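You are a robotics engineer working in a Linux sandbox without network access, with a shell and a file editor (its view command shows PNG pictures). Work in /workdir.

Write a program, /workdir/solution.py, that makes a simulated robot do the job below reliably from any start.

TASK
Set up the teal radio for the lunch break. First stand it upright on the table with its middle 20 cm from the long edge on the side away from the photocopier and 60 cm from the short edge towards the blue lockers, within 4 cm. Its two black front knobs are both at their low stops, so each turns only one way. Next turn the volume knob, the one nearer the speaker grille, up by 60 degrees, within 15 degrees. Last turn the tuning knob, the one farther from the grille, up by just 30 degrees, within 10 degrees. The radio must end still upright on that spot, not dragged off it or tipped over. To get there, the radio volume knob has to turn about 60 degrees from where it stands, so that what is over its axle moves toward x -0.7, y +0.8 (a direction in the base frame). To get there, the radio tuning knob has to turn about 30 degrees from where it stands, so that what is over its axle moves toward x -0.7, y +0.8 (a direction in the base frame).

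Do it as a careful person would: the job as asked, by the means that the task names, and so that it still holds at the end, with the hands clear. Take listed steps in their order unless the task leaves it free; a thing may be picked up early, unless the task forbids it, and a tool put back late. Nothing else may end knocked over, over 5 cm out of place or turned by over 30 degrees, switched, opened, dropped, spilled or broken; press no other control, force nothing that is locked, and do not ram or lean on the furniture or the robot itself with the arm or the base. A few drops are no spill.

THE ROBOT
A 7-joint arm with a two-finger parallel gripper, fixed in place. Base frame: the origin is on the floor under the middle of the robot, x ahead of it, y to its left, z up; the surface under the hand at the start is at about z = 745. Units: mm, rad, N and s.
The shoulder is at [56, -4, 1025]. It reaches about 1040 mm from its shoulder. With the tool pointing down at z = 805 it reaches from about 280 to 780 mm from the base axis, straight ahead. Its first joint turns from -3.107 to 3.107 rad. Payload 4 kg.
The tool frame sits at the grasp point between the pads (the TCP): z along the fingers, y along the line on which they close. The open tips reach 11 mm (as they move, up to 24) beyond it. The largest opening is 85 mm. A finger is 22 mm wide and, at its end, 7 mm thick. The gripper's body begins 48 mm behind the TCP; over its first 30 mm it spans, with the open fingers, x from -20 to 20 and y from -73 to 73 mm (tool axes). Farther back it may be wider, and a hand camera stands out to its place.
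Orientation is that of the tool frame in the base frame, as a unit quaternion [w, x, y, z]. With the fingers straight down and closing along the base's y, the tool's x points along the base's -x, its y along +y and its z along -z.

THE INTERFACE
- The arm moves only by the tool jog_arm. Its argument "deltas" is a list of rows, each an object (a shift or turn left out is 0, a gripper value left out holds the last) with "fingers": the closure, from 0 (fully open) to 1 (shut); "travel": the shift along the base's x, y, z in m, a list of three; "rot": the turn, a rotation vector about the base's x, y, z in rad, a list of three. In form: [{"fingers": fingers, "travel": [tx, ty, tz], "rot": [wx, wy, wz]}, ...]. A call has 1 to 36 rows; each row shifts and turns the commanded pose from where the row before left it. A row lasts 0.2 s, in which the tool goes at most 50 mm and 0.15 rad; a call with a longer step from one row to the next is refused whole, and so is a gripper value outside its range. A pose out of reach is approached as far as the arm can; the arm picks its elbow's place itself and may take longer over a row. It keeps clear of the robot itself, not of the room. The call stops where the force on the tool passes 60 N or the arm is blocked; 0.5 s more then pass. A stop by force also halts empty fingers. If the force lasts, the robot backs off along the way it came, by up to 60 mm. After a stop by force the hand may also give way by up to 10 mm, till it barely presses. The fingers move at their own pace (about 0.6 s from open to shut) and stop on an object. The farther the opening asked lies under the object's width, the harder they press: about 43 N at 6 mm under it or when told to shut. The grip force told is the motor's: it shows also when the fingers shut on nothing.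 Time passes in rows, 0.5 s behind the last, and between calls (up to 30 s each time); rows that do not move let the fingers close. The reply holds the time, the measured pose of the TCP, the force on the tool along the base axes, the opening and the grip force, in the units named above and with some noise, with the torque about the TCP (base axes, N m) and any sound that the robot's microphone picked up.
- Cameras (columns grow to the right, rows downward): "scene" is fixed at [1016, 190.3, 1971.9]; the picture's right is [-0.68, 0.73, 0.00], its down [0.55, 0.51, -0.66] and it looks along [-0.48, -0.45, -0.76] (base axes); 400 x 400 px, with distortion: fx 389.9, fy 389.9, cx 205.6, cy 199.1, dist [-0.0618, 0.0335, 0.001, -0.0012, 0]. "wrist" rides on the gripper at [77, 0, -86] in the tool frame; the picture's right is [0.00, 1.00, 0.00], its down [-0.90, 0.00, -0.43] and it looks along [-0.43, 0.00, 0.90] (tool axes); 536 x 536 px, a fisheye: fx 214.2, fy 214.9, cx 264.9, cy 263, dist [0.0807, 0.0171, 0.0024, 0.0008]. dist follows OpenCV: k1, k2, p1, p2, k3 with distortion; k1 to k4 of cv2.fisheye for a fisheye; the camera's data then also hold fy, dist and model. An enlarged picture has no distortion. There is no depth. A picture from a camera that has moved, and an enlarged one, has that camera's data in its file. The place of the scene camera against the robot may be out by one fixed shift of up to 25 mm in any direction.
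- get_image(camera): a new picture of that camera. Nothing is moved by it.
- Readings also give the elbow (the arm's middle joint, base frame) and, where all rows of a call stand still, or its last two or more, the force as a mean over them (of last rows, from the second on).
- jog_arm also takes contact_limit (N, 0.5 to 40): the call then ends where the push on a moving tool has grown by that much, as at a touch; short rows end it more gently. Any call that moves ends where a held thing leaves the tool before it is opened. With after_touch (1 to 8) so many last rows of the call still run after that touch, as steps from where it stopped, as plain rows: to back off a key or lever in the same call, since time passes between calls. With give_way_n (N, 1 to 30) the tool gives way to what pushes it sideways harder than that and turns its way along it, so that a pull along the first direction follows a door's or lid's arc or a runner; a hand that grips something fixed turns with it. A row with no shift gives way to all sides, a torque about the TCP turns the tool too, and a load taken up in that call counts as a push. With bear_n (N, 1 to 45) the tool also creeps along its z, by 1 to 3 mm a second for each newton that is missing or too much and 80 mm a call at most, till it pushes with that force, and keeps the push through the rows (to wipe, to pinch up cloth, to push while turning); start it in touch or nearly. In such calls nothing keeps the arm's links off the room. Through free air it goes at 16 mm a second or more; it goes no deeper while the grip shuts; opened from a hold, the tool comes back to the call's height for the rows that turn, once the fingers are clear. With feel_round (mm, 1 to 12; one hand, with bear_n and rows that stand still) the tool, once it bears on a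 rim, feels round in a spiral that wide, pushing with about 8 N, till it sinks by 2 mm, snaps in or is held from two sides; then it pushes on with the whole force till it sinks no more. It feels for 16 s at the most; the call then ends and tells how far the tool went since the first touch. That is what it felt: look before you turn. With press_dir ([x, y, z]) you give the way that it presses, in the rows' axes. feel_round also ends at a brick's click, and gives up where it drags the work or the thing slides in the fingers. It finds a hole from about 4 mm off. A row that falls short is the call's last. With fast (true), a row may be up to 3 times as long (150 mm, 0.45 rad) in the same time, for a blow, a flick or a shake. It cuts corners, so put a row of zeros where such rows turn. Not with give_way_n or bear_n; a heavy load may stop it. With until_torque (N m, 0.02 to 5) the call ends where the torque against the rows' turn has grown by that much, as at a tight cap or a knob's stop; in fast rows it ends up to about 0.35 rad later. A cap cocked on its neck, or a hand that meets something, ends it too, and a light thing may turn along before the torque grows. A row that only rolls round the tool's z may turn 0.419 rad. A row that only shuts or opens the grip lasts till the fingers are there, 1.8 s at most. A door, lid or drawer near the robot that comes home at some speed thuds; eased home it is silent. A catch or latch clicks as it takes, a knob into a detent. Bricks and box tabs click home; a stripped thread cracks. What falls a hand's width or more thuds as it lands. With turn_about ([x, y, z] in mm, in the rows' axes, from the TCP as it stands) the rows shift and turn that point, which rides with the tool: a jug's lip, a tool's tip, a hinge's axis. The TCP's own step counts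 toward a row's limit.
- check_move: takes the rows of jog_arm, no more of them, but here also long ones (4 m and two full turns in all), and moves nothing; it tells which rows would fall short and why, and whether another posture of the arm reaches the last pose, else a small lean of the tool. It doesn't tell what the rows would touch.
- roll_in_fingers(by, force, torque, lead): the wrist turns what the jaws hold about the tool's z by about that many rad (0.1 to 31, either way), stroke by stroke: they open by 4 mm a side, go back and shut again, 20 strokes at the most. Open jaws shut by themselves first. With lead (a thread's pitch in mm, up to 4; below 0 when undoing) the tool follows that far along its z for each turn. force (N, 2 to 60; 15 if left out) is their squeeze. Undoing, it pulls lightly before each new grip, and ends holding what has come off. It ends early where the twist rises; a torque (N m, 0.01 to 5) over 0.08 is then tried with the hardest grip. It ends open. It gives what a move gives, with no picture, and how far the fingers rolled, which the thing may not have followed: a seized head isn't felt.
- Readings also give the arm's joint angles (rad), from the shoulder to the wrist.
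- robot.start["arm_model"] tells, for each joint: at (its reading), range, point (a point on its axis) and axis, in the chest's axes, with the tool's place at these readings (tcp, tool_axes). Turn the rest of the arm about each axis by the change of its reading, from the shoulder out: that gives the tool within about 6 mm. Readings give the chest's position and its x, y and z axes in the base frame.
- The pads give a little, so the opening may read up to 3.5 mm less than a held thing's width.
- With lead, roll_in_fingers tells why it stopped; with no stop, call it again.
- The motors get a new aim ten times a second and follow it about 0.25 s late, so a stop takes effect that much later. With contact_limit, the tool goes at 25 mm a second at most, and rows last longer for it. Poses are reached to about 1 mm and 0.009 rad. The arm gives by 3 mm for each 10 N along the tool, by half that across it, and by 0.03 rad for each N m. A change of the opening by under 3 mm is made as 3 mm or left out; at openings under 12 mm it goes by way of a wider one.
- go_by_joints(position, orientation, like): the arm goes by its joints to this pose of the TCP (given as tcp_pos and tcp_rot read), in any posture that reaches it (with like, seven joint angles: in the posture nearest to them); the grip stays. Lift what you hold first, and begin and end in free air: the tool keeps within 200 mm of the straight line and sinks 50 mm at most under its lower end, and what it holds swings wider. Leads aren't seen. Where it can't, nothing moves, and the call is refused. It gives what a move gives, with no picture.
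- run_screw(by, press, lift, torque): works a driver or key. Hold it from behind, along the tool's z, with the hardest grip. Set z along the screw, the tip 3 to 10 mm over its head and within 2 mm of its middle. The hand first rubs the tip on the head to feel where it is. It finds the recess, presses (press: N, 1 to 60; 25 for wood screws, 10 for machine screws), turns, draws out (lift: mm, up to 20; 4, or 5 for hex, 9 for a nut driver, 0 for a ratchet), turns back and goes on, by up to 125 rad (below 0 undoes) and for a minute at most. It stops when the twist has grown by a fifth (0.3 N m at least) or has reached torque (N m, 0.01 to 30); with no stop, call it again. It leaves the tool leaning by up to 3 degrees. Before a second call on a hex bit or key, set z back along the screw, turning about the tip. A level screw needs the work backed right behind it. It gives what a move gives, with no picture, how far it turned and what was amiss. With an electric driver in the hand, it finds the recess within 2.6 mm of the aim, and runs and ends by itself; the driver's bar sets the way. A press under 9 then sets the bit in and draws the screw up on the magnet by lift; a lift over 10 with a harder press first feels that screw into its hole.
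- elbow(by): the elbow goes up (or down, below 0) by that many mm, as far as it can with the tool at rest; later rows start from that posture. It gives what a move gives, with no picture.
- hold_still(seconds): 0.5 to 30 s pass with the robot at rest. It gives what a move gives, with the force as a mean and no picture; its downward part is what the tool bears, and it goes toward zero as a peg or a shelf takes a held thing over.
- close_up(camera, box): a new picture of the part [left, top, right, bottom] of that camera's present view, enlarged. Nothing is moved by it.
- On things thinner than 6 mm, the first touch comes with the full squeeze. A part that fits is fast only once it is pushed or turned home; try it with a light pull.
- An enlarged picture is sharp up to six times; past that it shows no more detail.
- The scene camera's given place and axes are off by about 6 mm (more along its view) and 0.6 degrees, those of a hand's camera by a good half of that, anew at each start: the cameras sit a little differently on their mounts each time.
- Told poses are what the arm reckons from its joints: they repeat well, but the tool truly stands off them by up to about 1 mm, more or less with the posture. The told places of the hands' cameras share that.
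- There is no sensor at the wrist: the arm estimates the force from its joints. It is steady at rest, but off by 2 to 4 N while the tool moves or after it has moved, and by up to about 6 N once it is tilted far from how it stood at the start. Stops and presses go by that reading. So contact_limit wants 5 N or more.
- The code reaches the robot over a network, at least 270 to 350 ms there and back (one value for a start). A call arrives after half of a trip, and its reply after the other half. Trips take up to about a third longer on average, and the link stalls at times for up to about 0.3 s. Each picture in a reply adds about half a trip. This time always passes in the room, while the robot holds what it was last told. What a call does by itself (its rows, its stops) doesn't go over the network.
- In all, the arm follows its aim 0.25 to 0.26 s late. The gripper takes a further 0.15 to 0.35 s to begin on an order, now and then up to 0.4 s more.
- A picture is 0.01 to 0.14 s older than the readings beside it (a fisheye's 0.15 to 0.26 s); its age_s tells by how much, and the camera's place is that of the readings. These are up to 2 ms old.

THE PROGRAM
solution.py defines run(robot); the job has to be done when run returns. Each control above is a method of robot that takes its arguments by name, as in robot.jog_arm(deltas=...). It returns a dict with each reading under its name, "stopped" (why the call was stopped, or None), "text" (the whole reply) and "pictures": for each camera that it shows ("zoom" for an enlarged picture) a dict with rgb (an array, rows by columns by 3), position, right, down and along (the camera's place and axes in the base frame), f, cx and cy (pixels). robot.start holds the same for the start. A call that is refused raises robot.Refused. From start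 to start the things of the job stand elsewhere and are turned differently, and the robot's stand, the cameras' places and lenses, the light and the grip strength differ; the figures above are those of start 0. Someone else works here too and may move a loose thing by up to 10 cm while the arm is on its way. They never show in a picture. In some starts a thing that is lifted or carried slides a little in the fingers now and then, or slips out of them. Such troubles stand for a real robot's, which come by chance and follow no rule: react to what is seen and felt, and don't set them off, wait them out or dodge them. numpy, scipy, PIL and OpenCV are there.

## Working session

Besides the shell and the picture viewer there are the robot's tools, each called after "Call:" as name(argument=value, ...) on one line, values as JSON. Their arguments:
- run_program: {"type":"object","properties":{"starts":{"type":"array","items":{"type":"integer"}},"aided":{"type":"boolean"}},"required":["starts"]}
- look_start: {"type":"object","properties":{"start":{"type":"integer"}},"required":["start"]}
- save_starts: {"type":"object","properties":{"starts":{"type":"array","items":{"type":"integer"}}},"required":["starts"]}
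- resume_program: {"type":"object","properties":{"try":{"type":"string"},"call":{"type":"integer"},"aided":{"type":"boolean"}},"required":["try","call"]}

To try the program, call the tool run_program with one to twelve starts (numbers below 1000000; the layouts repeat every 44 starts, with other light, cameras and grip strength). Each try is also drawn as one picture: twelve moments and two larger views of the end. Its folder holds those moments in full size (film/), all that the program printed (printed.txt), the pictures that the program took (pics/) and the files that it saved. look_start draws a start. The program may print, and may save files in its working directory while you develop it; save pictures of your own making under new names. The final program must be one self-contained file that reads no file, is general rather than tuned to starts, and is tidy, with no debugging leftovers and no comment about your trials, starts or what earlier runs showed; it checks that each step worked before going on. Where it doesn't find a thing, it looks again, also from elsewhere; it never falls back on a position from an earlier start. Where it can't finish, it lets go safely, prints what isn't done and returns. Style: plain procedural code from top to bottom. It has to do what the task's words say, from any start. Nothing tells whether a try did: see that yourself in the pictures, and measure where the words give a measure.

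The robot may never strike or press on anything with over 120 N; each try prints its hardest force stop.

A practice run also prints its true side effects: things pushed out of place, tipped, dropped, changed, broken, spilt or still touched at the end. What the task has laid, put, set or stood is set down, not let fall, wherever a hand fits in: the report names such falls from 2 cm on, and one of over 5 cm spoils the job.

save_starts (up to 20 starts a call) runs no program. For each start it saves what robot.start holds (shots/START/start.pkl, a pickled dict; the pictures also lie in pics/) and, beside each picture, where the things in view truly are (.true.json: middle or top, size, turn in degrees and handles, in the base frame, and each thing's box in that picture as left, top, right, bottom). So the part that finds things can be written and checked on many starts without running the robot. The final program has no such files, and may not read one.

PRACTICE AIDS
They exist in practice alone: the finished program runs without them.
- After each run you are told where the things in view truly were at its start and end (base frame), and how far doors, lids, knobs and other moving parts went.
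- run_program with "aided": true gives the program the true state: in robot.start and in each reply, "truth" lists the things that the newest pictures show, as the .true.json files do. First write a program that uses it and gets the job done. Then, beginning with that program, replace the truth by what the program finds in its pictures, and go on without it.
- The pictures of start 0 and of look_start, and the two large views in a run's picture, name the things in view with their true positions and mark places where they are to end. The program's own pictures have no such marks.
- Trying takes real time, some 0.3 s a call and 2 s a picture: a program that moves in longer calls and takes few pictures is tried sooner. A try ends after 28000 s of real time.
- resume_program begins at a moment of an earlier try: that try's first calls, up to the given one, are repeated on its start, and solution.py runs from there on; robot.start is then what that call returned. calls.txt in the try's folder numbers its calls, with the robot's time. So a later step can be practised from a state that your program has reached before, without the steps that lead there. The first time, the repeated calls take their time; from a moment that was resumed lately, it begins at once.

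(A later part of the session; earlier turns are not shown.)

```bash
cd /workdir; sed -n 1,360p clean.py
```

```text
"""Stands the teal radio on its spot, then turns up its volume knob and its tuning knob.

Lengths are in mm and angles in rad. The radio's own axes: x along it towards the knobs' end,
y from its front to its back, z up from its feet. A radio pose is (x, y, heading of its own x);
that of a fallen radio goes on with how far its middle has sunk and its turns about its own x and z.
"arm" is a dict with the robot, its newest readings and the mounting error of its hand camera.
"""
import cv2
import numpy as np
from scipy.ndimage import map_coordinates
from scipy.optimize import least_squares
from scipy.spatial.transform import Rotation

X_AXIS, Y_AXIS, UP = np.eye(3)

# The room: the table is to the robot's right, with the photocopier beyond it and the lockers ahead.
TABLE_Z = 745.0
TO_LOCKERS = np.array([1.0, 0.0, 0.0])
AWAY_FROM_COPIER = np.array([0.0, 1.0, 0.0])

# The job: the spot, and for each knob its place along the radio and its clockwise turn.
FROM_LONG_EDGE = 200.0
FROM_SHORT_EDGE = 600.0
PLACING = "standing the radio on its spot"
KNOBS = {"turning up the volume knob": (52.0, np.radians(60)),
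         "turning up the tuning knob": (99.0, np.radians(30))}

# The radio's shape.
BODY_MIDDLE = np.array([0.0, 0.0, 81.0])
BODY_HALF = np.array([128.0, 43.0, 72.5])
BODY_ROUNDING = 21.0
HANDLE_Z = 184.0
BACK_FEET = np.array([[-103.0, 25.0, 4.0], [103.0, 25.0, 4.0]])
FALLEN_BY = 28.0
FRONT_TIPPING_EDGE = np.array([0.0, -35.0, 8.0])
KNOB_FACE_Y = -61.0
KNOB_Z = 56.0
KNOB_RADIUS = 12.7
KNOB_LENGTH = 16.2
KNOB_CHAMFER = 2.7

# The arm, the hand, and the fingers' closures.
SHOULDER = np.array([60.0, 0.0, 1025.0])
WRIST_REACH = 712.0
WRIST_TO_TCP = 310.0
ROLL_RANGE = np.radians(168)
TCP_TO_TIPS = 23.0
TCP_TO_HANDLE = 9.0
OPEN, ROUND_HANDLE, ROUND_KNOB, UNDER_HANDLE, ON_KNOB, SHUT = 0.0, 0.45, 0.55, 0.6, 0.74, 1.0

# How the job is done.
SURVEY_SPOTS = ([0, -420, 1200], [250, -300, 1200], [400, -370, 1170])
SPARE_SPOTS = ([150, -480, 1180], [450, -180, 1180], [-150, -330, 1200], [330, -480, 1120])
HOVER_Z = TABLE_Z + 295
SWING_Z = TABLE_Z + 375
GRIP_Z = TABLE_Z + HANDLE_Z + 13
CARRY_LIFT = 18.5
LANE_LENGTH = 210.0
RIGHTING_LEANS = np.radians([[35, 0], [35, 20], [25, 0], [25, 20], [45, 0], [45, 20], [35, 35], [25, 35]])
KNOB_VIEWS = ([62, -151, 64], [30, -170, 100], [85, -165, 90])  # the fingertips, in the radio's own axes
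KNOB_TILT = np.radians(25)
KNOB_FIRST_ROLL = np.radians(-22)
KNOB_BITE = 10.0
KNOB_SLACK = np.radians(4)
GOOD_FIT = 0.55
MOST_ROUNDS = 24


# ---------------------------------------------------------------- geometry

def unit(vectors):
    return vectors / np.linalg.norm(vectors, axis=-1, keepdims=True)


def wrap(angle):
    return (angle + np.pi) % (2 * np.pi) - np.pi


def turned(axis, angle):
    return Rotation.from_rotvec(axis * angle).as_matrix()


def level(heading):
    return np.array([np.cos(heading), np.sin(heading), 0.0])


def grid(*axes):
    return np.stack(np.meshgrid(*axes, indexing="ij"), -1).reshape(-1, len(axes))


def on_radio(pose, points):
    """Points in the radio's own axes, brought into the base frame."""
    return np.asarray(points, float) @ turned(UP, pose[2]).T + [pose[0], pose[1], TABLE_Z]


def body_at(pose):
    """The middle and the axes of the radio's body, standing or fallen."""
    x, y, heading, sunk, tipped, rocked = np.append(pose, np.zeros(6 - len(pose)))
    axes = turned(UP, heading) @ turned(X_AXIS, tipped) @ turned(UP, rocked)
    return np.array([x, y, TABLE_Z + BODY_MIDDLE[2] - sunk]), axes


def is_near(pose, other, distance, degrees):
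    return np.hypot(*(pose - other)[:2]) < distance and abs(wrap(pose[2] - other[2])) < np.radians(degrees)


def tcp(arm):
    return np.array(arm["now"]["tcp_pos"], float)


def orientation(reading):
    w, x, y, z = reading["tcp_rot"]
    return Rotation.from_quat([x, y, z, w]).as_matrix()


# ---------------------------------------------------------------- cameras

def camera_axes(picture):
    return np.array([picture["right"], picture["down"], picture["along"]], float)


def project(picture, points):
    """The pixels of points in a picture of the hand's fisheye, or in an enlarged one."""
    seen = (points - picture["position"]) @ camera_axes(picture).T
    if picture.get("model") == "fisheye":
        radius = np.linalg.norm(seen[..., :2], axis=-1, keepdims=True) + 1e-9
        angle = np.arctan2(radius, seen[..., 2:])
        flat = seen[..., :2] / radius * angle * np.polyval([*picture["dist"][::-1], 1.0], angle ** 2)
    else:
        flat = seen[..., :2] / seen[..., 2:]
    return flat * [picture["f"], picture.get("fy", picture["f"])] + [picture["cx"], picture["cy"]]


def rays(picture, pixels):
    """The directions in which pixels of a fisheye picture look."""
    lens = np.array([[picture["f"], 0, picture["cx"]], [0, picture["fy"], picture["cy"]], [0, 0, 1]])
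    flat = cv2.fisheye.undistortPoints(pixels.reshape(-1, 1, 2).copy(), lens, np.asarray(picture["dist"], float))
    return unit(np.column_stack([flat.reshape(-1, 2), np.ones(len(flat))]) @ camera_axes(picture))


def in_view(picture, pixels):
    half = picture["rgb"].shape[0] / 2
    return np.linalg.norm(pixels - half, axis=-1) < half - 5


def sample(image, pixels):
    return map_coordinates(image, [pixels[..., 1], pixels[..., 0]], order=1, mode="nearest")


def fit_dark_outline(picture, brightness, points, outward, freedoms):
    """The shift, made of the given freedoms, that lays points on a dark thing's outline; and the contrast there."""
    best = np.zeros(3)
    for reach, step in ((14.0, 1.0), (1.5, 0.25)):
        shifts = best + grid(*[np.arange(-reach, reach + step, step)] * len(freedoms)) @ freedoms
        outer = sample(brightness, project(picture, points + 0.8 * outward + shifts[:, None]))
        inner = sample(brightness, project(picture, points - 0.8 * outward + shifts[:, None]))
        contrast = ((outer - inner) / (outer + inner + 1)).mean(1)
        best = shifts[contrast.argmax()]
    return best, contrast.max()


def mount_error(start, pictures):
    """How far the hand camera sits from its stated place, in its own axes, judged by the open finger pads."""
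    stated, tool = start["pictures"]["wrist"], orientation(start)
    mounted = dict(stated, position=(stated["position"] - start["tcp_pos"]) @ tool,
                   **{axis: stated[axis] @ tool for axis in ("right", "down", "along")})
    pad_edges = (([-5, 42.5, 11], [5, 42.5, 11], [0, -1, 0]),
                 ([-11, 42.5, 3], [-11, 42.5, -12], [0, -1, 0]),
                 ([10.3, 43.5, 9.3], [10.3, 47.5, 9.3], [0.83, 0, 0.56]))
    points = np.vstack([np.linspace(a, b, 5) * [1, side, 1] for a, b, _ in pad_edges for side in (-1, 1)])
    outward = np.vstack([np.linspace(n, n, 5) * [1, side, 1] for _, _, n in pad_edges for side in (-1, 1)])
    brightness = cv2.GaussianBlur(np.max([picture["rgb"].mean(2) for picture in pictures], 0), (0, 0), 0.8)
    shift, contrast = fit_dark_outline(mounted, brightness, points, outward, np.eye(3))
    return -camera_axes(mounted) @ shift if contrast > 0.2 else np.zeros(3)


def corrected(picture, error):
    return dict(picture, position=picture["position"] + error @ camera_axes(picture))


def hand_picture(arm):
    return corrected(arm["robot"].get_image(camera="wrist")["pictures"]["wrist"], arm["mount error"])


# ---------------------------------------------------------------- seeing the table

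def edge_evidence(pictures, normal, offsets, stretch):
    """From 0 to 1, how well the pictures agree on an edge in the table's plane, across and along a line."""
    plane = offsets[:, None, None] * normal + stretch[:, None] * np.cross(normal, UP) + TABLE_Z * UP
    total, views = 0.0, 0
    for picture in pictures:
        pixels = project(picture, plane)
        flat = np.log(np.dstack([sample(colour, pixels) for colour in cv2.split(picture["rgb"] + 20.0)]))
        step = np.linalg.norm(np.gradient(cv2.GaussianBlur(flat, (0, 0), sigmaX=3, sigmaY=1.5), axis=0), axis=2)
        strength = np.minimum(step / 0.025, 1.0) * step / cv2.dilate(step + 1e-9, np.ones((11, 1)))
        total = total + in_view(picture, pixels) * np.log(strength + 0.02)
        views = views + in_view(picture, pixels)
    return (views > 1) * np.exp(total / np.maximum(views, 1))


def find_edge(pictures, outward, offsets, stretch):
    """The table's edge that faces about that way, as its outward normal and its offset, or None."""
    normals = [turned(UP, slant) @ outward for slant in np.radians(np.arange(-4, 4.1, 0.5))]
    middle = stretch.mean() * np.cross(outward, UP)
    scores = np.array([edge_evidence(pictures, normal, offsets + middle @ normal, stretch).mean(1)
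                       for normal in normals])
    best, at = np.unravel_index(scores.argmax(), scores.shape)
    rival = scores[:, np.abs(offsets - offsets[at]) > 30].max()
    if scores.max() < max(0.35, 1.15 * rival):
        return None
    return normals[best], offsets[at] + middle @ normals[best]


def find_goal(pictures, radio):
    """The pose that the radio is to end in, with its front away from the lockers, or None.

    The long edge is found first, and the short edge is sought where the long one ends.
    """
    middle = on_radio(radio, [0, 0, 0])
    stretch = middle @ TO_LOCKERS + np.arange(-480, 900, 8.0)
    offsets = np.arange(middle @ AWAY_FROM_COPIER - 40, -60, 2.0)
    long_edge = find_edge(pictures, AWAY_FROM_COPIER, offsets, stretch[:100])
    if long_edge is None:
        return None
    normal, offset = long_edge
    presence = edge_evidence(pictures, normal, offset + np.arange(-16, 17, 2.0), stretch)[6:11].max(0)
    corner = stretch[np.cumsum(presence - 0.6 * np.median(presence[:100]) - 0.1).argmax()]
    short_edge = find_edge(pictures, TO_LOCKERS, corner + np.arange(-80, 140, 2.0), np.arange(60, 400, 8.0) - offset)
    if short_edge is None:
        return None
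    x, y = np.linalg.solve([normal[:2], short_edge[0][:2]], [offset - FROM_LONG_EDGE, short_edge[1] - FROM_SHORT_EDGE])
    return np.array([x, y, np.arctan2(-normal[1], -normal[0])])


# ---------------------------------------------------------------- seeing the radio

def teal(picture):
    """1 where the picture is teal, once the colour cast of its bright parts is taken out, else 0."""
    colours = cv2.GaussianBlur(picture["rgb"].astype(np.float32), (0, 0), 0.7)
    bright = colours[colours.min(2) >= np.percentile(colours.min(2), 75)]
    red, green, blue = cv2.split(colours / np.median(bright / bright.mean(1, keepdims=True), 0))
    low, high = np.minimum(green, blue), np.maximum(green, blue)
    return ((low - red > 0.16 * (high + 25)) & (high - low < 0.5 * (high - red))).astype(np.float32)


def rough_radio(pictures, half=BODY_HALF):
    """Where the top of a box of these half sizes best fits the teal in pictures from above, or None."""
    xs, ys = np.arange(-500, 900, 8.0), np.arange(-1000, -100, 8.0)
    cells = grid(xs, ys, [TABLE_Z + 2 * half[2]])
    votes, views = 0.0, 0
    for picture in pictures:
        pixels = project(picture, cells)
        below = in_view(picture, pixels) & (unit(cells - picture["position"])[:, 2] < -0.5)
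        votes = votes + below * sample(teal(picture), pixels)
        views = views + below
    share = (votes / np.maximum(views, min(2, len(pictures)))).reshape(len(xs), len(ys))
    window = grid(*[np.arange(-160, 161, 8.0)] * 2, [0.0])
    best_fit, best_pose = 0.3, None
    for heading in np.radians(np.arange(0, 180, 6)):
        beyond = (np.abs(window @ turned(UP, heading)) - half)[:, :2].max(1).reshape(41, 41)
        top, rim = beyond < 0, (beyond > 4) & (beyond < 24)
        fit = cv2.filter2D(share, -1, top / top.sum() - 0.4 * rim / rim.sum(), borderType=cv2.BORDER_CONSTANT)
        if fit.max() > best_fit:
            i, j = np.unravel_index(fit.argmax(), fit.shape)
            best_fit, best_pose = fit.max(), np.array([xs[i], ys[j], heading])
    return best_pose


def facing(pictures, pose):
    """The pose or its half turn, whichever has the grille and the aerial where the pictures show no teal."""
    grille = (grid(np.arange(-100, 10, 10), [-43], np.arange(40, 125, 10)), [0, -1, 0], 0.3)
    aerial = (grid(np.arange(-100, 70, 5), [31.5], [160]), UP, 0.8)
    choices = (pose, np.array([pose[0], pose[1], wrap(pose[2] + np.pi)]))
    evidence = [0.0, 0.0]
    for picture in pictures:
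        mask = teal(picture)
        for index, choice in enumerate(choices):
            for patch, normal, least_squareness in (grille, aerial):
                points = on_radio(choice, patch)
                pixels = project(picture, points)
                squareness = unit(picture["position"] - points.mean(0)) @ turned(UP, choice[2]) @ normal
                weight = max(0.0, squareness - least_squareness)
                evidence[index] += weight * np.mean(in_view(picture, pixels) * (0.5 - sample(mask, pixels)))
    return choices[int(np.argmax(evidence))]


def outline_gaps(pose, origin, directions):
    """By how much each ray misses the radio's body; below 0 where it goes through."""
    middle, axes = body_at(pose)
    origin, directions = (origin - middle) @ axes, directions @ axes
    depths = np.linspace(-160, 160, 81) - (directions @ origin)[:, None]
    beyond = np.abs(origin + depths[..., None] * directions[:, None]) - (BODY_HALF - BODY_ROUNDING)
    return (np.linalg.norm(np.maximum(beyond, 0), axis=-1) + np.minimum(beyond.max(-1), 0)).min(1) - BODY_ROUNDING


def teal_outline(picture, pose):
    """Evenly spaced rays round the convex hull of the teal near a radio pose, or None."""
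    solid = cv2.morphologyEx(teal(picture).astype(np.uint8), cv2.MORPH_OPEN, np.ones((3, 3)))
    patches, _ = cv2.findContours(solid, cv2.RETR_EXTERNAL, cv2.CHAIN_APPROX_NONE)
    pixels = np.vstack([patch for patch in patches if len(patch) > 30] or patches).reshape(-1, 2)
    directions = rays(picture, pixels.astype(float))
    directions = directions[(outline_gaps(pose, picture["position"], directions) < 30) & (directions[:, 2] < -0.2)]
    if len(directions) < 100:
        return None
    flat = (directions[:, :2] / directions[:, 2:]).astype(np.float32)
    corners = directions[cv2.convexHull(flat, returnPoints=False).ravel()]
    return unit(np.vstack([np.linspace(a, b, int(np.linalg.norm(a - b) / 0.015) + 1, endpoint=False)
                           for a, b in zip(corners, np.roll(corners, 1, 0))]))


def fit_outline(picture, pose):
    """The pose near a rough one that fits the radio's outline in a picture, or None; and the share that fits."""
    directions = None if pose is None else teal_outline(picture, pose)
    if directions is None:
        return None, 0.0
    for tolerance in (10.0, 3.0):
        fit = least_squares(outline_gaps, pose, args=(picture["position"], directions), loss="arctan",
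                            f_scale=tolerance, x_scale=[1, 1, 0.01, 1, 0.01, 0.01][:len(pose)], max_nfev=30)
        pose = fit.x
    return pose, np.mean(np.abs(fit.fun) < 3)


def fit_upright(picture):
    return fit_outline(picture, rough_radio([picture]))


def fit_fallen(picture):
    """The pose of the radio if it lies flat in a picture from above, else None. Its upper face counts as its back."""
    rough = rough_radio([picture], BODY_HALF[[0, 2, 1]])
    pose, share = fit_outline(picture, None if rough is None else np.append(rough, [FALLEN_BY, np.pi / 2, 0.0]))
    if share < GOOD_FIT or abs(pose[3] - FALLEN_BY) > 20 or np.sin(pose[4]) < 0.8:
        return None
    choices = (pose, pose * [1, 1, 1, 1, -1, -1] + [0, 0, np.pi, 0, np.pi, 0])
    feet = [middle + (BACK_FEET - BODY_MIDDLE) @ axes.T for middle, axes in map(body_at, choices)]
    return choices[sample(picture["rgb"].mean(2), project(picture, np.array(feet))).sum(1).argmin()]


def still_there(arm, radio):
    """Whether a new picture shows the radio where it was last seen."""
    seen, _ = fit_upright(hand_picture(arm))
    return seen is not None and any(is_near(seen + [0, 0, half_turn], radio, 12, 6) for half_turn in (0, np.pi))


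# ---------------------------------------------------------------- seeing a knob

def find_knob_face(picture, expected, axes):
    """The middle of the face of a dark knob near the expected place, or None."""
    right, back = axes[:, 0], axes[:, 1]
    aside = unit(np.cross(picture["position"] - expected, back))
    arc = np.radians(np.arange(-88, 89, 8))[:, None]
    far_side = np.sin(arc) * aside + np.cos(arc) * np.cross(aside, back)
    outline = np.vstack([KNOB_CHAMFER * back + KNOB_RADIUS * far_side, KNOB_LENGTH * back - KNOB_RADIUS * far_side])
    green = cv2.GaussianBlur(picture["rgb"][..., 1].astype(float), (0, 0), 1.0)
    shift, contrast = fit_dark_outline(picture, green, expected + outline, np.vstack([far_side, -far_side]),
                                       np.array([right, back]))
    return expected + shift if contrast > 0.08 else None


def read_pointer(picture, face, axes):
    """The angle of the white bar on a knob's face, clockwise from the top, or None."""
```

```bash
cd /workdir; sed -n 360,760p clean.py
```

```text
    """The angle of the white bar on a knob's face, clockwise from the top, or None."""
    spots = grid(*[np.linspace(-12, 12, 121)] * 2)
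    whiteness = cv2.GaussianBlur(picture["rgb"].astype(float), (0, 0), 1.0).min(2)
    white = sample(whiteness, project(picture, face + spots @ [axes[:, 0], UP]))
    on_face = np.linalg.norm(spots, axis=1) < KNOB_RADIUS - 1
    dark, bright = np.percentile(white[on_face], [50, 98])
    marked = (on_face & (white > (dark + bright) / 2)).reshape(121, 121).astype(np.uint8)
    _, labels, stats, _ = cv2.connectedComponentsWithStats(marked)
    if bright < 1.6 * dark or len(stats) < 2:
        return None
    bar = spots[labels.ravel() == 1 + stats[1:, cv2.CC_STAT_AREA].argmax()]
    spreads, directions = np.linalg.eigh(np.cov(bar.T))
    pointer = directions[:, 1] * np.sign(directions[:, 1] @ bar.mean(0))
    if spreads[1] < 4 * spreads[0] or np.linalg.norm(bar.mean(0) - 7 * pointer) > 3:
        return None
    return np.arctan2(*pointer)


def see_knob(arm, radio, along):
    """The middle of a knob's face and its pointer's angle, from an enlarged picture; None for what isn't seen."""
    expected, axes = on_radio(radio, [along, KNOB_FACE_Y, KNOB_Z]), turned(UP, radio[2])
    whole = hand_picture(arm)
    column, row = project(whole, expected)
    half = 42 * whole["f"] / np.linalg.norm(expected - whole["position"])
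    box = [int(edge) for edge in (column - half, row - half, column + half, row + half)]
    picture = corrected(arm["robot"].close_up(camera="wrist", box=box)["pictures"]["zoom"], arm["mount error"])
    face = find_knob_face(picture, expected, axes)
    return face, None if face is None else read_pointer(picture, face, axes)


# ---------------------------------------------------------------- moving

def bearing(point):
    return np.arctan2(point[1] - SHOULDER[1], point[0] - SHOULDER[0])


def hand_heading(arm):
    """The heading of the tool's x, counted on through the turn that the last joint has made."""
    side = orientation(arm["now"])[:, 1]
    about = bearing(tcp(arm)) + arm["now"]["joint angles"][6]
    return about + wrap(np.arctan2(side[1], side[0]) + np.pi / 2 - about)


def pointing_down(point, heading):
    """The tool's axes when it points down at that point, leaning only as far as the arm's reach calls for."""
    upright = np.column_stack([level(heading), level(heading - np.pi / 2), -UP])
    for lean in np.radians(np.arange(0, 30, 0.5)):
        leaning = turned(level(bearing(point) - np.pi / 2), lean) @ upright
        if np.linalg.norm(point - WRIST_TO_TCP * leaning[:, 2] - SHOULDER) < WRIST_REACH:
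            break
    return leaning


def rows_through(arm, poses, step, turn_step):
    """The rows that take the tool from where it is through poses (point, axes), by at most these steps."""
    rows, point, axes = [], tcp(arm), orientation(arm["now"])
    for next_point, next_axes in poses:
        travel, turn = next_point - point, Rotation.from_matrix(next_axes @ axes.T).as_rotvec()
        count = int(max(np.linalg.norm(travel) / step, np.linalg.norm(turn) / turn_step)) + 1
        rows += [{"travel": (travel / count / 1000).tolist(), "rot": (turn / count).tolist()}] * count
        point, axes = next_point, next_axes
    return rows


def can_follow(arm, poses):
    reply = arm["robot"].check_move(deltas=rows_through(arm, poses, np.inf, np.inf))
    return not reply.get("would fall short")


def follow(arm, poses, step=40.0, fingers=None, **options):
    """Takes the tool through poses, by at most a step to a row. True if it got to the last one."""
    rows, (point, axes) = rows_through(arm, poses, step, 0.13), poses[-1]
    if fingers is not None:
        rows[0] = dict(rows[0], fingers=fingers)
    for first in range(0, len(rows), 36):
        arm["now"] = arm["robot"].jog_arm(deltas=rows[first:first + 36], **options)
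        if arm["now"]["stopped"]:
            return False
    miss = Rotation.from_matrix(axes @ orientation(arm["now"]).T).magnitude()
    return np.linalg.norm(tcp(arm) - point) < 8 and miss < 0.06


def shift_tool(arm, travel, **options):
    return follow(arm, [(tcp(arm) + travel, orientation(arm["now"]))], **options)


def set_fingers(arm, closure):
    arm["now"] = arm["robot"].jog_arm(deltas=[{"fingers": closure}])


def rise(arm):
    """Brings the hand straight up to the height at which it clears everything, and points it down."""
    point = np.append(tcp(arm)[:2], max(tcp(arm)[2], HOVER_Z))
    axes = pointing_down(point, hand_heading(arm))
    if point[2] - tcp(arm)[2] > 5 or axes[:, 2] @ orientation(arm["now"])[:, 2] < 0.999:
        follow(arm, [(point, axes)], step=30)


def go_above(arm, point, heading):
    """Goes, open and pointing down, over all on the table to a point; the hand turns through the headings between."""
    rise(arm)
    start, end = np.append(tcp(arm), hand_heading(arm)), np.append(point, heading)
    count = int(max(np.linalg.norm((end - start)[:3]) / 35, abs(end[3] - start[3]) / 0.11)) + 1
    way = np.linspace(start, end, count + 1)[1:]
    return follow(arm, [(stop[:3], pointing_down(stop[:3], stop[3])) for stop in way], fingers=OPEN)


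def holds_handle(arm):
    return 8 < arm["now"]["opening"] < 18


# ---------------------------------------------------------------- standing a fallen radio up

def righting_way(fallen, lean, skew, side):
    """The tool's poses: one clear of the fallen radio's handle, one on it, and the rest swinging the radio upright.

    The tool leans away from the body and, by the skew, along the handle; its camera is to the given side.
    """
    middle, axes = body_at(fallen)
    tool = axes @ turned(X_AXIS, lean) @ np.column_stack([side * X_AXIS, side * UP, -Y_AXIS]) @ turned(Y_AXIS, skew)
    grip = middle + (HANDLE_Z + 3 - BODY_MIDDLE[2]) * axes[:, 2] - TCP_TO_HANDLE * tool[:, 2]
    edge = middle + axes @ (FRONT_TIPPING_EDGE - BODY_MIDDLE)
    lowering = (TABLE_Z + FRONT_TIPPING_EDGE[2] + 6 - edge[2]) * UP
    way = [(grip - 110 * tool[:, 2], tool)]
    for part in np.linspace(0, 1, 21):
        swing = turned(unit(np.cross(axes[:, 2], UP)), part * np.arccos(axes[2, 2]))
        way.append((edge + part * lowering + swing @ (grip - edge), swing @ tool))
    return way


def reachable_righting(arm, fallen):
    """Brings the hand above the fallen radio's handle, and gives a righting way that it can follow from there."""
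    middle, axes = body_at(fallen)
    handle = middle + (HANDLE_Z - BODY_MIDDLE[2]) * axes[:, 2]
    headings = fallen[2] + np.pi * np.arange(-3, 4)
    for heading in sorted(headings, key=lambda heading: abs(heading - bearing(handle)))[:2]:
        go_above(arm, [handle[0], handle[1], SWING_Z], heading)
        for lean, skew in RIGHTING_LEANS:
            way = righting_way(fallen, lean, skew, np.sign(level(heading) @ axes[:, 0]))
            if can_follow(arm, way):
                return way
    raise RuntimeError("the radio has fallen with its handle out of reach")


def stand_up(arm, fallen):
    """Takes the fallen radio by its handle, swings it up about its lower edge and lets go. Gives about where it is."""
    clear, grip, *swing = reachable_righting(arm, fallen)
    before = arm["now"]
    if follow(arm, [clear], step=25, fingers=UNDER_HANDLE) and follow(arm, [grip], step=5, contact_limit=25):
        set_fingers(arm, SHUT)
    if holds_handle(arm) and follow(arm, swing):
        shift_tool(arm, -14 * UP, step=4, contact_limit=9)
        handle = tcp(arm) + TCP_TO_HANDLE * orientation(arm["now"])[:, 2]
        radio = np.append(handle[:2], fallen[2])
        way_out = handle + TCP_TO_TIPS * UP, pointing_down(handle, hand_heading(arm))
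    else:
        radio = fallen[:3]
        way_out = tcp(arm) - 50 * orientation(arm["now"])[:, 2], orientation(arm["now"])
    set_fingers(arm, UNDER_HANDLE)
    follow(arm, [way_out, (np.append(way_out[0][:2], SWING_Z), way_out[1])], step=15)
    arm["now"] = arm["robot"].go_by_joints(position=before["tcp_pos"], orientation=before["tcp_rot"],
                                           like=before["joint angles"])
    return radio


# ---------------------------------------------------------------- standing the radio on its spot

def survey(arm):
    """Looks over the table from high up, from more spots if need be. Gives the radio's rough pose and its goal."""
    taken = []
    for spot in SURVEY_SPOTS + SPARE_SPOTS:
        go_above(arm, spot, -np.pi / 2)
        taken.append(arm["robot"].get_image(camera="wrist")["pictures"]["wrist"])
        if len(taken) < len(SURVEY_SPOTS):
            continue
        arm["mount error"] = mount_error(arm["robot"].start, taken)
        pictures = [corrected(picture, arm["mount error"]) for picture in taken]
        radio = rough_radio(pictures[-3:])
        goal = None if radio is None else find_goal(pictures, radio)
        if goal is not None:
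            return facing(pictures[-3:], radio), goal
    raise RuntimeError("the radio or the table's edges could not be found")


def grip_plan(radio, goal):
    """The hand's heading on the handle and the turn to give the radio, as far as the wrist's range goes."""
    short_way = wrap(goal[2] - radio[2])
    plans = []
    for heading in radio[2] + np.pi * np.arange(-3, 4):
        roll = heading - bearing(radio)
        if abs(roll) > ROLL_RANGE:
            continue
        for wanted in (short_way, short_way - np.copysign(2 * np.pi, short_way)):
            turn = np.clip(heading + wanted, bearing(goal) - ROLL_RANGE, bearing(goal) + ROLL_RANGE) - heading
            plans.append((20 * abs(wanted - turn) + abs(wanted) + 0.1 * abs(roll), heading, turn))
    return min(plans)[1:]


def hover_over_radio(arm, radio, goal):
    """Brings the hand over the upright radio, following it if it isn't where it was. Gives its exact pose."""
    for _ in range(10):
        go_above(arm, [radio[0], radio[1], HOVER_Z], grip_plan(radio, goal)[0])
        picture = hand_picture(arm)
        seen, share = fit_upright(picture)
        seen = None if seen is None else facing([picture], seen)
        fallen = None if share > GOOD_FIT else fit_fallen(picture)
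        if fallen is not None:
            radio = stand_up(arm, fallen) if is_near(fallen[:3], radio, 20, 180) else fallen[:3]
        elif seen is not None and not is_near(seen, radio, 20, 10):
            radio = seen
        elif share > GOOD_FIT:
            return seen
        else:
            radio, _ = survey(arm)
    raise RuntimeError("the radio was not seen standing upright")


def grip_handle(arm, radio, heading):
    """Goes down to the handle in two stages, looking after each, and grips it. True if it holds it."""
    point = np.array([radio[0], radio[1], GRIP_Z])
    if not (go_above(arm, point + 40 * UP, heading) and still_there(arm, radio)):
        return False
    set_fingers(arm, ROUND_HANDLE)
    if not (follow(arm, [(point, pointing_down(point, heading))], step=5, contact_limit=8) and still_there(arm, radio)):
        return False
    set_fingers(arm, SHUT)
    return holds_handle(arm)


def carry_way(radio, end):
    """Radio poses that lead unturned into the lane along the table's long edge, then turning along it to the end."""
    lane = np.array([np.clip(radio[0], end[0] - LANE_LENGTH, end[0] + LANE_LENGTH), end[1], radio[2]])
    way = []
    for first, last in ((radio, lane), (lane, end)):
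        count = int(max(np.hypot(*(last - first)[:2]) / 16, abs(last[2] - first[2]) / 0.08)) + 1
        way += list(np.linspace(first, last, count + 1)[1:])
    return way


def carry(arm, radio, end):
    """Carries the gripped radio just above the table for as long as the hand bears it. Gives about where it is."""
    unloaded, heading = arm["now"]["ft_force"][2], hand_heading(arm)
    offset, axes = tcp(arm) + CARRY_LIFT * UP - on_radio(radio, [0, 0, 0]), orientation(arm["now"])
    poses = []
    for pose in carry_way(radio, end):
        turn = turned(UP, pose[2] - radio[2])
        poses.append((on_radio(pose, [0, 0, 0]) + turn @ offset, turn @ axes))
    shift_tool(arm, CARRY_LIFT * UP, step=5)
    for first in range(0, len(poses), 8):
        bears = holds_handle(arm) and unloaded - arm["now"]["ft_force"][2] > 5
        if not (bears and follow(arm, poses[first:first + 8])):
            break
    return np.append(tcp(arm)[:2], wrap(radio[2] + hand_heading(arm) - heading))


def let_go(arm):
    """Sets the radio down if the hand still has it, frees the handle, rises and opens."""
    if holds_handle(arm) and tcp(arm)[2] > GRIP_Z + 2:
        shift_tool(arm, (GRIP_Z - 3 - tcp(arm)[2]) * UP, step=4, contact_limit=9)
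    if 2 < arm["now"]["opening"] < 40:
        set_fingers(arm, ROUND_HANDLE)
    rise(arm)
    set_fingers(arm, OPEN)


# ---------------------------------------------------------------- turning the knobs

def knob_pose(face, radio, roll, gap):
    """The tool's pose with its tips that far in front of a knob's face, rolled about the knob's axle."""
    right, back, _ = turned(UP, radio[2]).T
    fingers = back * np.cos(KNOB_TILT) - UP * np.sin(KNOB_TILT)
    axes = turned(back, roll) @ np.column_stack([np.cross(right, fingers), right, fingers])
    return face - gap * back - TCP_TO_TIPS * axes[:, 2], axes


def look_for_knob(arm, radio, along):
    """Looks at a knob from before it, from more spots if need be. Gives its face and its pointer's angle, or None."""
    for spot in KNOB_VIEWS:
        if not follow(arm, [knob_pose(on_radio(radio, spot), radio, 0.0, 0.0)], step=22):
            break
        face, pointer = see_knob(arm, radio, along)
        if pointer is not None:
            return face, pointer
    return None


def twist_knob(arm, radio, along, face, angle):
    """Grips a knob, turns it about its axle, lets go and backs off. False if the knob wasn't there to grip."""
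    roll = KNOB_FIRST_ROLL - min(angle, 0.0)
    if not follow(arm, [knob_pose(face, radio, roll, 25.0)], step=20, fingers=ROUND_KNOB):
        return False
    from_near, _ = see_knob(arm, radio, along)
    if from_near is None or np.linalg.norm(from_near - face) > 6:
        return False
    face = (face + from_near) / 2
    gripped = follow(arm, [knob_pose(face, radio, roll, -KNOB_BITE)], step=5, contact_limit=7)
    if gripped:
        set_fingers(arm, ON_KNOB)
        gripped = abs(arm["now"]["opening"] - 2 * KNOB_RADIUS) < 3.5
    if gripped:
        rolls = np.linspace(roll, roll + angle, int(abs(angle) / 0.08) + 2)[1:]
        follow(arm, [knob_pose(face, radio, part, -KNOB_BITE) for part in rolls])
    set_fingers(arm, ROUND_KNOB)
    shift_tool(arm, -36 * turned(UP, radio[2])[:, 1], step=10)
    return gripped


def turn_knobs(arm, radio, low_stops, done):
    """Turns the knobs in order until each pointer shows its turn. Leaves off if the radio isn't where it was."""
    first_view, _ = knob_pose(on_radio(radio, KNOB_VIEWS[0]), radio, 0.0, 0.0)
    if not (go_above(arm, [*first_view[:2], HOVER_Z], wrap(radio[2] + np.pi / 2)) and still_there(arm, radio)):
        return
    for _ in range(6):
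        for name, (along, wanted) in KNOBS.items():
            seen = look_for_knob(arm, radio, along)
            if seen is None:
                return
            face, pointer = seen
            missing = wrap(low_stops.setdefault(name, pointer) + wanted - pointer)
            done[name] = abs(missing) < KNOB_SLACK
            if not done[name]:
                break
        if done[name] or not twist_knob(arm, radio, along, face, missing):
            return


# ---------------------------------------------------------------- the job

def run(robot):
    arm = {"robot": robot, "now": robot.start, "mount error": np.zeros(3)}
    done = dict.fromkeys([PLACING, *KNOBS], False)
    low_stops = {}
    try:
        radio, goal = survey(arm)
        for _ in range(MOST_ROUNDS):
            radio = hover_over_radio(arm, radio, goal)
            distance, degrees = (25, 10) if low_stops else (15, 6)
            done[PLACING] = is_near(radio, goal, distance, degrees)
            if all(done.values()):
                print("The radio stands on its spot, with both knobs turned up.")
                return
            if done[PLACING]:
                turn_knobs(arm, radio, low_stops, done)
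            else:
                heading, turn = grip_plan(radio, goal)
                if grip_handle(arm, radio, heading):
                    radio = carry(arm, radio, np.append(goal[:2], radio[2] + turn))
                let_go(arm)
    except (RuntimeError, robot.Refused) as trouble:
        print("Stopped:", trouble)
    let_go(arm)
    undone = [step for step in done if not done[step]]
    print("Not done:", ", ".join(undone) or "the last look at the radio")
```

```bash
cd /workdir; ls runs | tail -12; ls runs/025_start218 runs/025_start218/film; cat runs/025_start218/printed.txt | tail -5; cat runs/025_start201/printed.txt | tail -3
```

```text
023_start204
023_start207
023_start209
024_start205
024_start208
024_start216
024_start218
025_start201
025_start205
025_start208
025_start214
025_start218
runs/025_start218:
calls.txt
film
film.png
log.txt
pics
printed.txt
solution.py
view001.pkl
view002.pkl
view003.pkl
view004.pkl
view005.pkl
view006.pkl
view007.pkl
view008.pkl
view009.pkl
view010.pkl
view011.pkl
view012.pkl
view013.pkl
view014.pkl
view015.pkl
view016.pkl
view017.pkl
view018.pkl
view019.pkl
view020.pkl
view021.pkl
view022.pkl
view023.pkl
view024.pkl
view025.pkl
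view026.pkl
view027.pkl
view028.pkl
view029.pkl

runs/025_start218/film:
00_0s.png
01_18s.png
02_44s.png
03_61s.png
04_79s.png
05_103s.png
06_130s.png
07_159s.png
08_190s.png
09_224s.png
10_282s.png
11_330s.png
The radio stands on its spot, with both knobs turned up.
The radio stands on its spot, with both knobs turned up.
```

View /workdir/runs/025_start218/film.png

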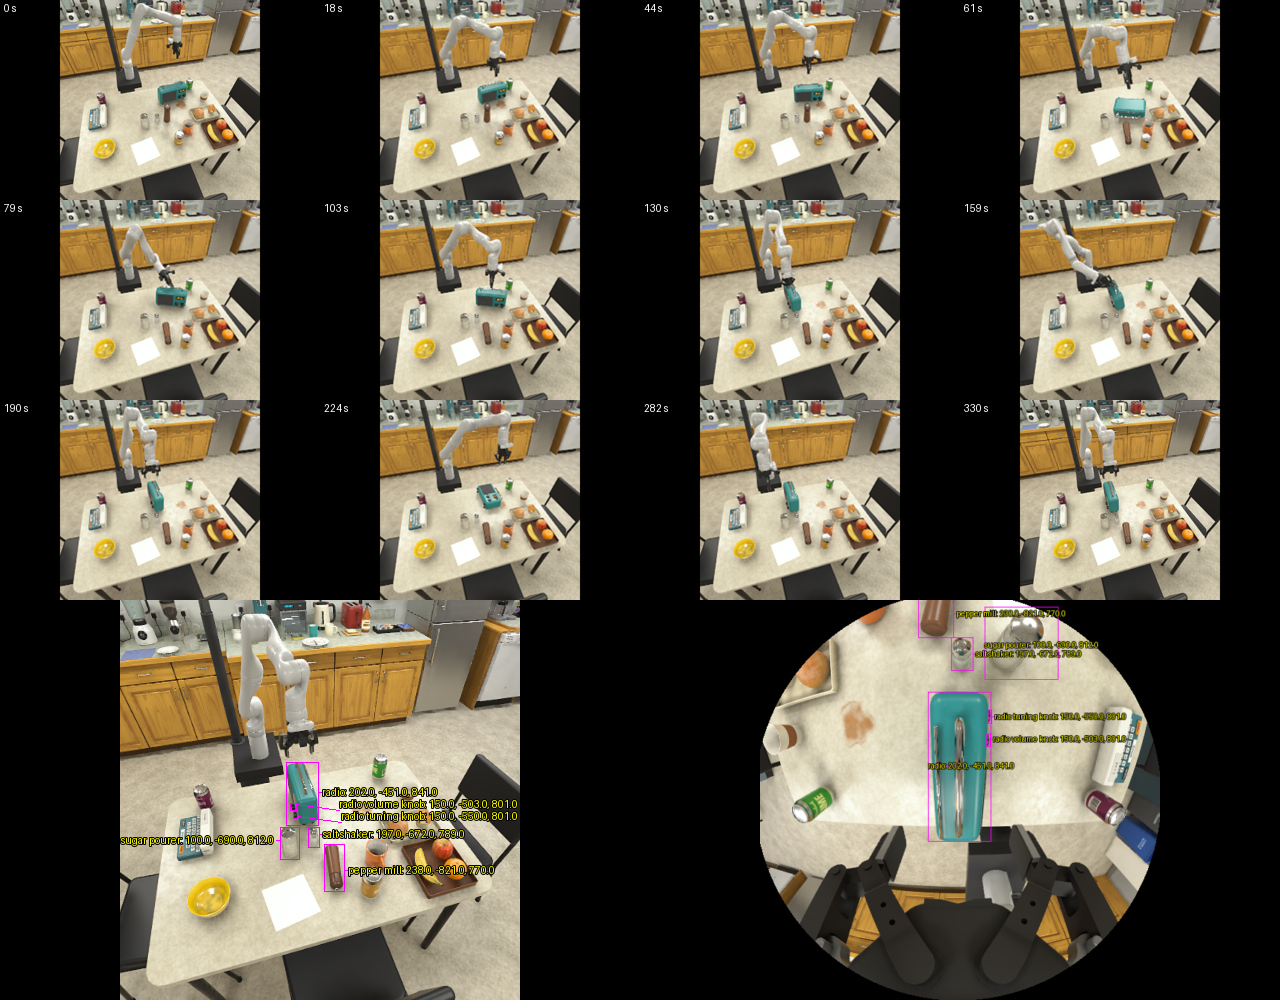

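```bash
cd /workdir; cut -c1-220 runs/025_start218/log.txt | head -170 | tail -120
```

```text
survey (array([ 396. , -456. ,    0.1]), array([ 203.75, -452.96,   -1.56])) 11.7 op 85.0 F [0.8, -0.7, -1.2] z 1168.8 q7 -0.635
fit_upright (array([ 396.17, -453.3 ,    0.12]), np.float64(1.0))
hover_over_radio [ 396.17 -453.3     0.12] 18.2 op 85.0 F [-1.5, 0.8, 0.7] z 1041.5 q7 1.035
fit_upright (array([ 396.46, -453.38,    0.12]), np.float64(1.0))
still_there True 20.1 op 85.0 F [0.3, -0.5, 1.2] z 982.2 q7 1.04
fit_upright (array([ 396.39, -454.16,    0.12]), np.float64(0.9780701754385965))
still_there True 25.0 op 47.2 F [1.6, -1.0, 1.1] z 941.2 q7 1.038
grip_handle True 27.2 op 11.9 F [1.6, -2.3, 0.5] z 941.6 q7 1.037
carry [ 362.   -454.2    -0.18] 30.7 op 11.5 F [1.1, -2.1, -9.6] z 959.8 q7 0.817
fit_upright (array([ 359.16, -454.38,    2.96]), np.float64(1.0))
hover_over_radio [ 359.16 -454.38   -0.18] 39.3 op 85.0 F [-0.5, -1.2, 1.0] z 1040.1 q7 0.82
STAGED FALL at [ 359.16 -454.38] -10.19411732318598 on its front direction from radial -43.554300686996804
  TRUE [324.0, -612.0, 799.0] -24.0 93 [[288.0, -693.0, 795.0]]
fit_upright (array([ 345.5 , -571.43,    2.7 ]), np.float64(0.3974358974358974))
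fit_fallen [ 331.6  -596.3     5.87   23.83    1.62    0.07]
  TRUE [324.0, -612.0, 799.0] -24.0 93 [[288.0, -693.0, 795.0]]
fit_upright (array([ 363.2 , -613.54,    2.52]), np.float64(0.2))
fit_fallen [ 331.75 -597.43    5.87   22.75    1.6     0.07]
can_follow False 60.9 op 84.7 F [2.0, 1.2, -0.8] z 1120.6 q7 0.867
can_follow False 60.9 op 84.7 F [2.0, 1.2, -0.8] z 1120.6 q7 0.867
can_follow False 60.9 op 84.7 F [2.0, 1.2, -0.8] z 1120.6 q7 0.867
can_follow False 60.9 op 84.7 F [2.0, 1.2, -0.8] z 1120.6 q7 0.867
can_follow False 60.9 op 84.7 F [2.0, 1.2, -0.8] z 1120.6 q7 0.867
can_follow False 60.9 op 84.7 F [2.0, 1.2, -0.8] z 1120.6 q7 0.867
can_follow False 60.9 op 84.7 F [2.0, 1.2, -0.8] z 1120.6 q7 0.867
can_follow True 60.9 op 84.7 F [2.0, 1.2, -0.8] z 1120.6 q7 0.867
  follow FALSE stopped in row 4: the force on the tool changed by as much a [ 371.4 -491.2  938.4] 11.9 [1.7, 2.8, -6.4] [-1.26, 0.824, -0.7, 2.3, -0.632, -1.375, 1.822] {'step': 4, 'contact_limit': 9}
stand_up [ 373.91 -499.29    5.87] 93.5 op 34.3 F [1.4, 0.8, -1.6] z 1118.9 q7 0.873
fit_upright (array([ 364.42, -518.84,    2.75]), np.float64(1.0))
fit_upright (array([ 364.48, -518.36,    2.75]), np.float64(1.0))
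hover_over_radio [ 364.48 -518.36   -0.39] 98.1 op 85.0 F [0.6, 1.1, 0.1] z 1039.8 q7 0.684
fit_upright (array([ 364.3 , -518.8 ,    2.75]), np.float64(1.0))
still_there True 100.0 op 85.0 F [1.0, -1.3, -0.2] z 982.3 q7 0.688
fit_upright (array([ 364.24, -519.14,    2.75]), np.float64(1.0))
still_there True 105.7 op 47.2 F [1.1, -0.2, -0.6] z 941.0 q7 0.689
grip_handle True 107.9 op 11.9 F [0.8, -2.2, 0.5] z 942.1 q7 0.688
carry [ 215.4  -453.1    -1.48] 115.7 op 11.9 F [0.7, -0.2, -13.0] z 961.1 q7 -0.073
  follow FALSE stopped in row 6: the force on the tool changed by as much a [ 213.6 -452.6  946. ] 11.9 [1.4, 0.4, -9.8] [-1.0, 0.494, 0.377, 1.566, -0.199, 1.114, -0.061] {'step': 4, 'contact_limit': 9}
fit_upright (array([ 213.12, -451.61,    1.67]), np.float64(0.9940476190476191))
hover_over_radio [ 213.12 -451.61   -1.48] 123.7 op 85.0 F [0.2, 0.2, -1.1] z 1039.5 q7 -0.101
STAGED FALL at [ 213.12 -451.61] -84.60042543460565 on its back direction from radial 76.67078528930121
  TRUE [343.0, -442.0, 788.0] -87.0 90 [[431.0, -438.0, 788.0]]
fit_upright (array([ 306.94, -485.88,    1.63]), np.float64(0.5474137931034483))
fit_fallen [ 334.21 -442.04    1.63   37.73    1.52    0.04]
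  TRUE [343.0, -442.0, 788.0] -87.0 90 [[431.0, -438.0, 788.0]]
fit_upright (array([ 265.86, -519.52,    0.03]), np.float64(0.42063492063492064))
fit_fallen [ 331.39 -442.91    1.62   36.4     1.56   -0.  ]
can_follow False 143.7 op 84.7 F [0.4, -0.3, 1.4] z 1120.3 q7 -0.548
can_follow True 143.7 op 84.7 F [0.4, -0.3, 1.4] z 1120.3 q7 -0.548
  follow FALSE stopped in row 3: the force on the tool changed by as much a [ 217.8 -445.9  937.9] 11.9 [3.7, 3.2, -10.5] [-2.384, 0.728, -0.824, 2.11, -1.107, 0.536, 1.049] {'step': 4, 'contact_limit': 9}
stand_up [ 224.88 -448.69    1.62] 169.0 op 33.9 F [1.4, -1.4, -0.9] z 1120.4 q7 -0.552
fit_upright (array([ 255.15, -447.15,    1.64]), np.float64(0.8773006134969326))
fit_upright (array([ 255.14, -447.65,    1.64]), np.float64(1.0))
hover_over_radio [ 255.14 -447.65   -1.5 ] 173.0 op 85.0 F [1.0, -1.1, 1.2] z 1039.4 q7 -0.204
fit_upright (array([ 254.97, -447.66,    1.64]), np.float64(1.0))
still_there True 174.9 op 85.0 F [1.2, 0.4, 0.9] z 982.2 q7 -0.18
fit_upright (array([ 254.32, -448.  ,    1.65]), np.float64(0.9449152542372882))
still_there True 179.8 op 47.2 F [1.3, -1.1, -1.6] z 941.4 q7 -0.161
grip_handle True 182.6 op 11.9 F [0.2, -1.3, -1.3] z 941.9 q7 -0.159
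  follow FALSE stopped in row 4: the held thing left the tool; the commande [ 216.1 -453.4  961.2] 0.0 [2.0, -0.3, -1.1] [-0.974, 0.485, 0.407, 1.532, -0.199, 1.161, -0.133] {}
carry [ 216.1  -453.4    -1.55] 185.8 op 0.0 F [2.0, -0.3, -1.1] z 961.2 q7 -0.133
fit_upright (array([ 241.63, -453.48,    1.62]), np.float64(0.8690476190476191))
fit_upright (array([ 242.16, -453.75,    1.61]), np.float64(1.0))
hover_over_radio [ 242.16 -453.75   -1.53] 191.9 op 85.0 F [1.6, -1.5, -0.3] z 1040.2 q7 -0.192
STAGED FALL at [ 242.16 -453.75] -87.5649924199044 on its back direction from radial 70.5617587238311
  TRUE [379.0, -450.0, 788.0] -88.0 90 [[467.0, -446.0, 788.0]]
fit_upright (array([ 337.83, -441.48,    1.61]), np.float64(0.445859872611465))
fit_fallen [ 368.59 -449.48    1.63   37.25    1.58    0.03]
  TRUE [379.0, -450.0, 788.0] -88.0 90 [[467.0, -446.0, 788.0]]
fit_upright (array([ 299.85, -526.97,    0.02]), np.float64(0.42857142857142855))
fit_fallen [ 366.81 -451.01    1.61   36.35    1.57    0.01]
can_follow False 211.0 op 85.0 F [1.0, 0.7, -1.0] z 1120.6 q7 -0.599
can_follow True 211.0 op 85.0 F [1.0, 0.7, -1.0] z 1120.6 q7 -0.599
  follow FALSE stopped in row 10: the force on the tool changed by as much  [ 516.7 -423.5  870.6] 33.6 [-0.3, -3.6, 0.8] [-0.314, 1.162, 0.559, 0.723, 0.099, 1.55, -0.826] {'step': 5, 'contact_limit': 25}
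  follow FALSE None [ 540.  -405.7 1009.4] 33.6 [1.1, -1.3, 0.0] [-0.401, 1.187, 0.571, 0.148, 0.112, 2.049, -0.7] {'step': 15}
stand_up [ 366.81 -451.01    1.61] 223.7 op 33.6 F [1.2, 0.3, -0.4] z 1120.5 q7 -0.618
  TRUE [379.0, -450.0, 788.0] -88.0 90 [[467.0, -446.0, 788.0]]
fit_upright (array([ 440.52, -521.46,    0.06]), np.float64(0.4296875))
fit_fallen [ 366.81 -450.81    1.61   36.32    1.55    0.01]
can_follow False 227.9 op 84.7 F [2.1, -1.3, -1.2] z 1118.5 q7 -0.607
can_follow True 227.9 op 84.7 F [2.1, -1.3, -1.2] z 1118.5 q7 -0.607
  follow FALSE stopped in row 3: the force on the tool changed by as much a [ 253.8 -451.7  938.8] 11.9 [3.4, 2.8, -10.6] [-2.292, 0.737, -0.841, 2.098, -1.178, 0.476, 1.058] {'step': 4, 'contact_limit': 9}
stand_up [ 260.92 -454.37    1.61] 253.2 op 34.3 F [1.0, 0.9, -1.1] z 1118.3 q7 -0.613
fit_upright (array([ 279.4 , -452.92,    1.65]), np.float64(0.8773006134969326))
fit_upright (array([ 279.7 , -453.19,    1.65]), np.float64(1.0))
hover_over_radio [ 279.7  -453.19   -1.49] 257.2 op 85.0 F [-0.1, -0.1, -0.2] z 1039.5 q7 -0.239
fit_upright (array([ 279.51, -453.18,    1.65]), np.float64(1.0))
still_there True 259.1 op 85.0 F [2.5, 1.8, 0.4] z 982.2 q7 -0.215
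fit_upright (array([ 278.73, -453.39,    1.66]), np.float64(0.9535864978902954))
still_there True 263.8 op 47.2 F [0.4, -1.6, -1.7] z 941.0 q7 -0.202
grip_handle True 266.1 op 11.9 F [-1.8, -1.1, -1.5] z 941.4 q7 -0.204
carry [ 203.1  -453.4    -1.56] 269.7 op 11.5 F [0.7, 0.7, -11.2] z 960.0 q7 -0.124
fit_upright (array([ 203.87, -453.4 ,    1.59]), np.float64(1.0))
hover_over_radio [ 203.87 -453.4    -1.55] 278.0 op 85.0 F [1.2, -1.0, -1.0] z 1039.3 q7 -0.145
fit_upright (array([ 202.81, -449.58,    1.59]), np.float64(0.7988826815642458))
still_there True 282.5 op 85.0 F [1.1, 0.2, -0.9] z 1039.4 q7 1.693
see_knob (array([ 141.48, -503.98,  801.  ]), np.float64(-0.006843710280454034)) 286.2 op 85.0 F [1.2, 4.3, -4.4] z 819.5 q7 2.426
see_knob (array([ 141.22, -503.24,  801.  ]), np.float64(-0.006223321554184966)) 289.3 op 38.5 F [1.3, 3.6, -3.1] z 809.2 q7 2.929
twist_knob True 301.1 op 38.1 F [2.8, 2.6, -5.1] z 807.5 q7 1.688
see_knob (array([ 139.7 , -502.01,  801.  ]), np.float64(1.0412520443860234)) 303.3 op 38.1 F [2.5, 6.1, -5.3] z 819.4 q7 2.349
see_knob (array([ 140.74, -548.  ,  801.  ]), np.float64(-0.007592739810943054)) 305.2 op 38.1 F [1.8, 5.9, -5.2] z 818.4 q7 2.349
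see_knob (array([ 139.75, -548.52,  801.  ]), None) 307.8 op 38.5 F [1.8, 3.9, -2.8] z 810.4 q7 2.745
twist_knob True 318.3 op 38.1 F [1.9, 3.2, -4.8] z 808.8 q7 2.147
see_knob (array([ 139.94, -501.51,  801.  ]), np.float64(1.0484217421323252)) 319.9 op 38.1 F [1.5, 5.4, -3.1] z 819.3 q7 2.342
see_knob (array([ 140.74, -547.75,  801.  ]), np.float64(0.5015781245829078)) 321.9 op 38.1 F [2.2, 5.5, -3.0] z 818.6 q7 2.342
fit_upright (array([ 202.86, -451.64,    1.58]), np.float64(1.0))
hover_over_radio [ 202.86 -451.64   -1.56] 329.3 op 85.0 F [0.3, -0.5, -0.4] z 1040.0 q7 -0.211
```

```bash
cd /workdir; cp clean.py solution.py; cmp clean.py solution.py && echo same; python -m pyflakes solution.py 2>&1 | head; python -c "import ast;ast.parse(open('solution.py').read())"
```

```text
same
python3.13: No module named pyflakes
```

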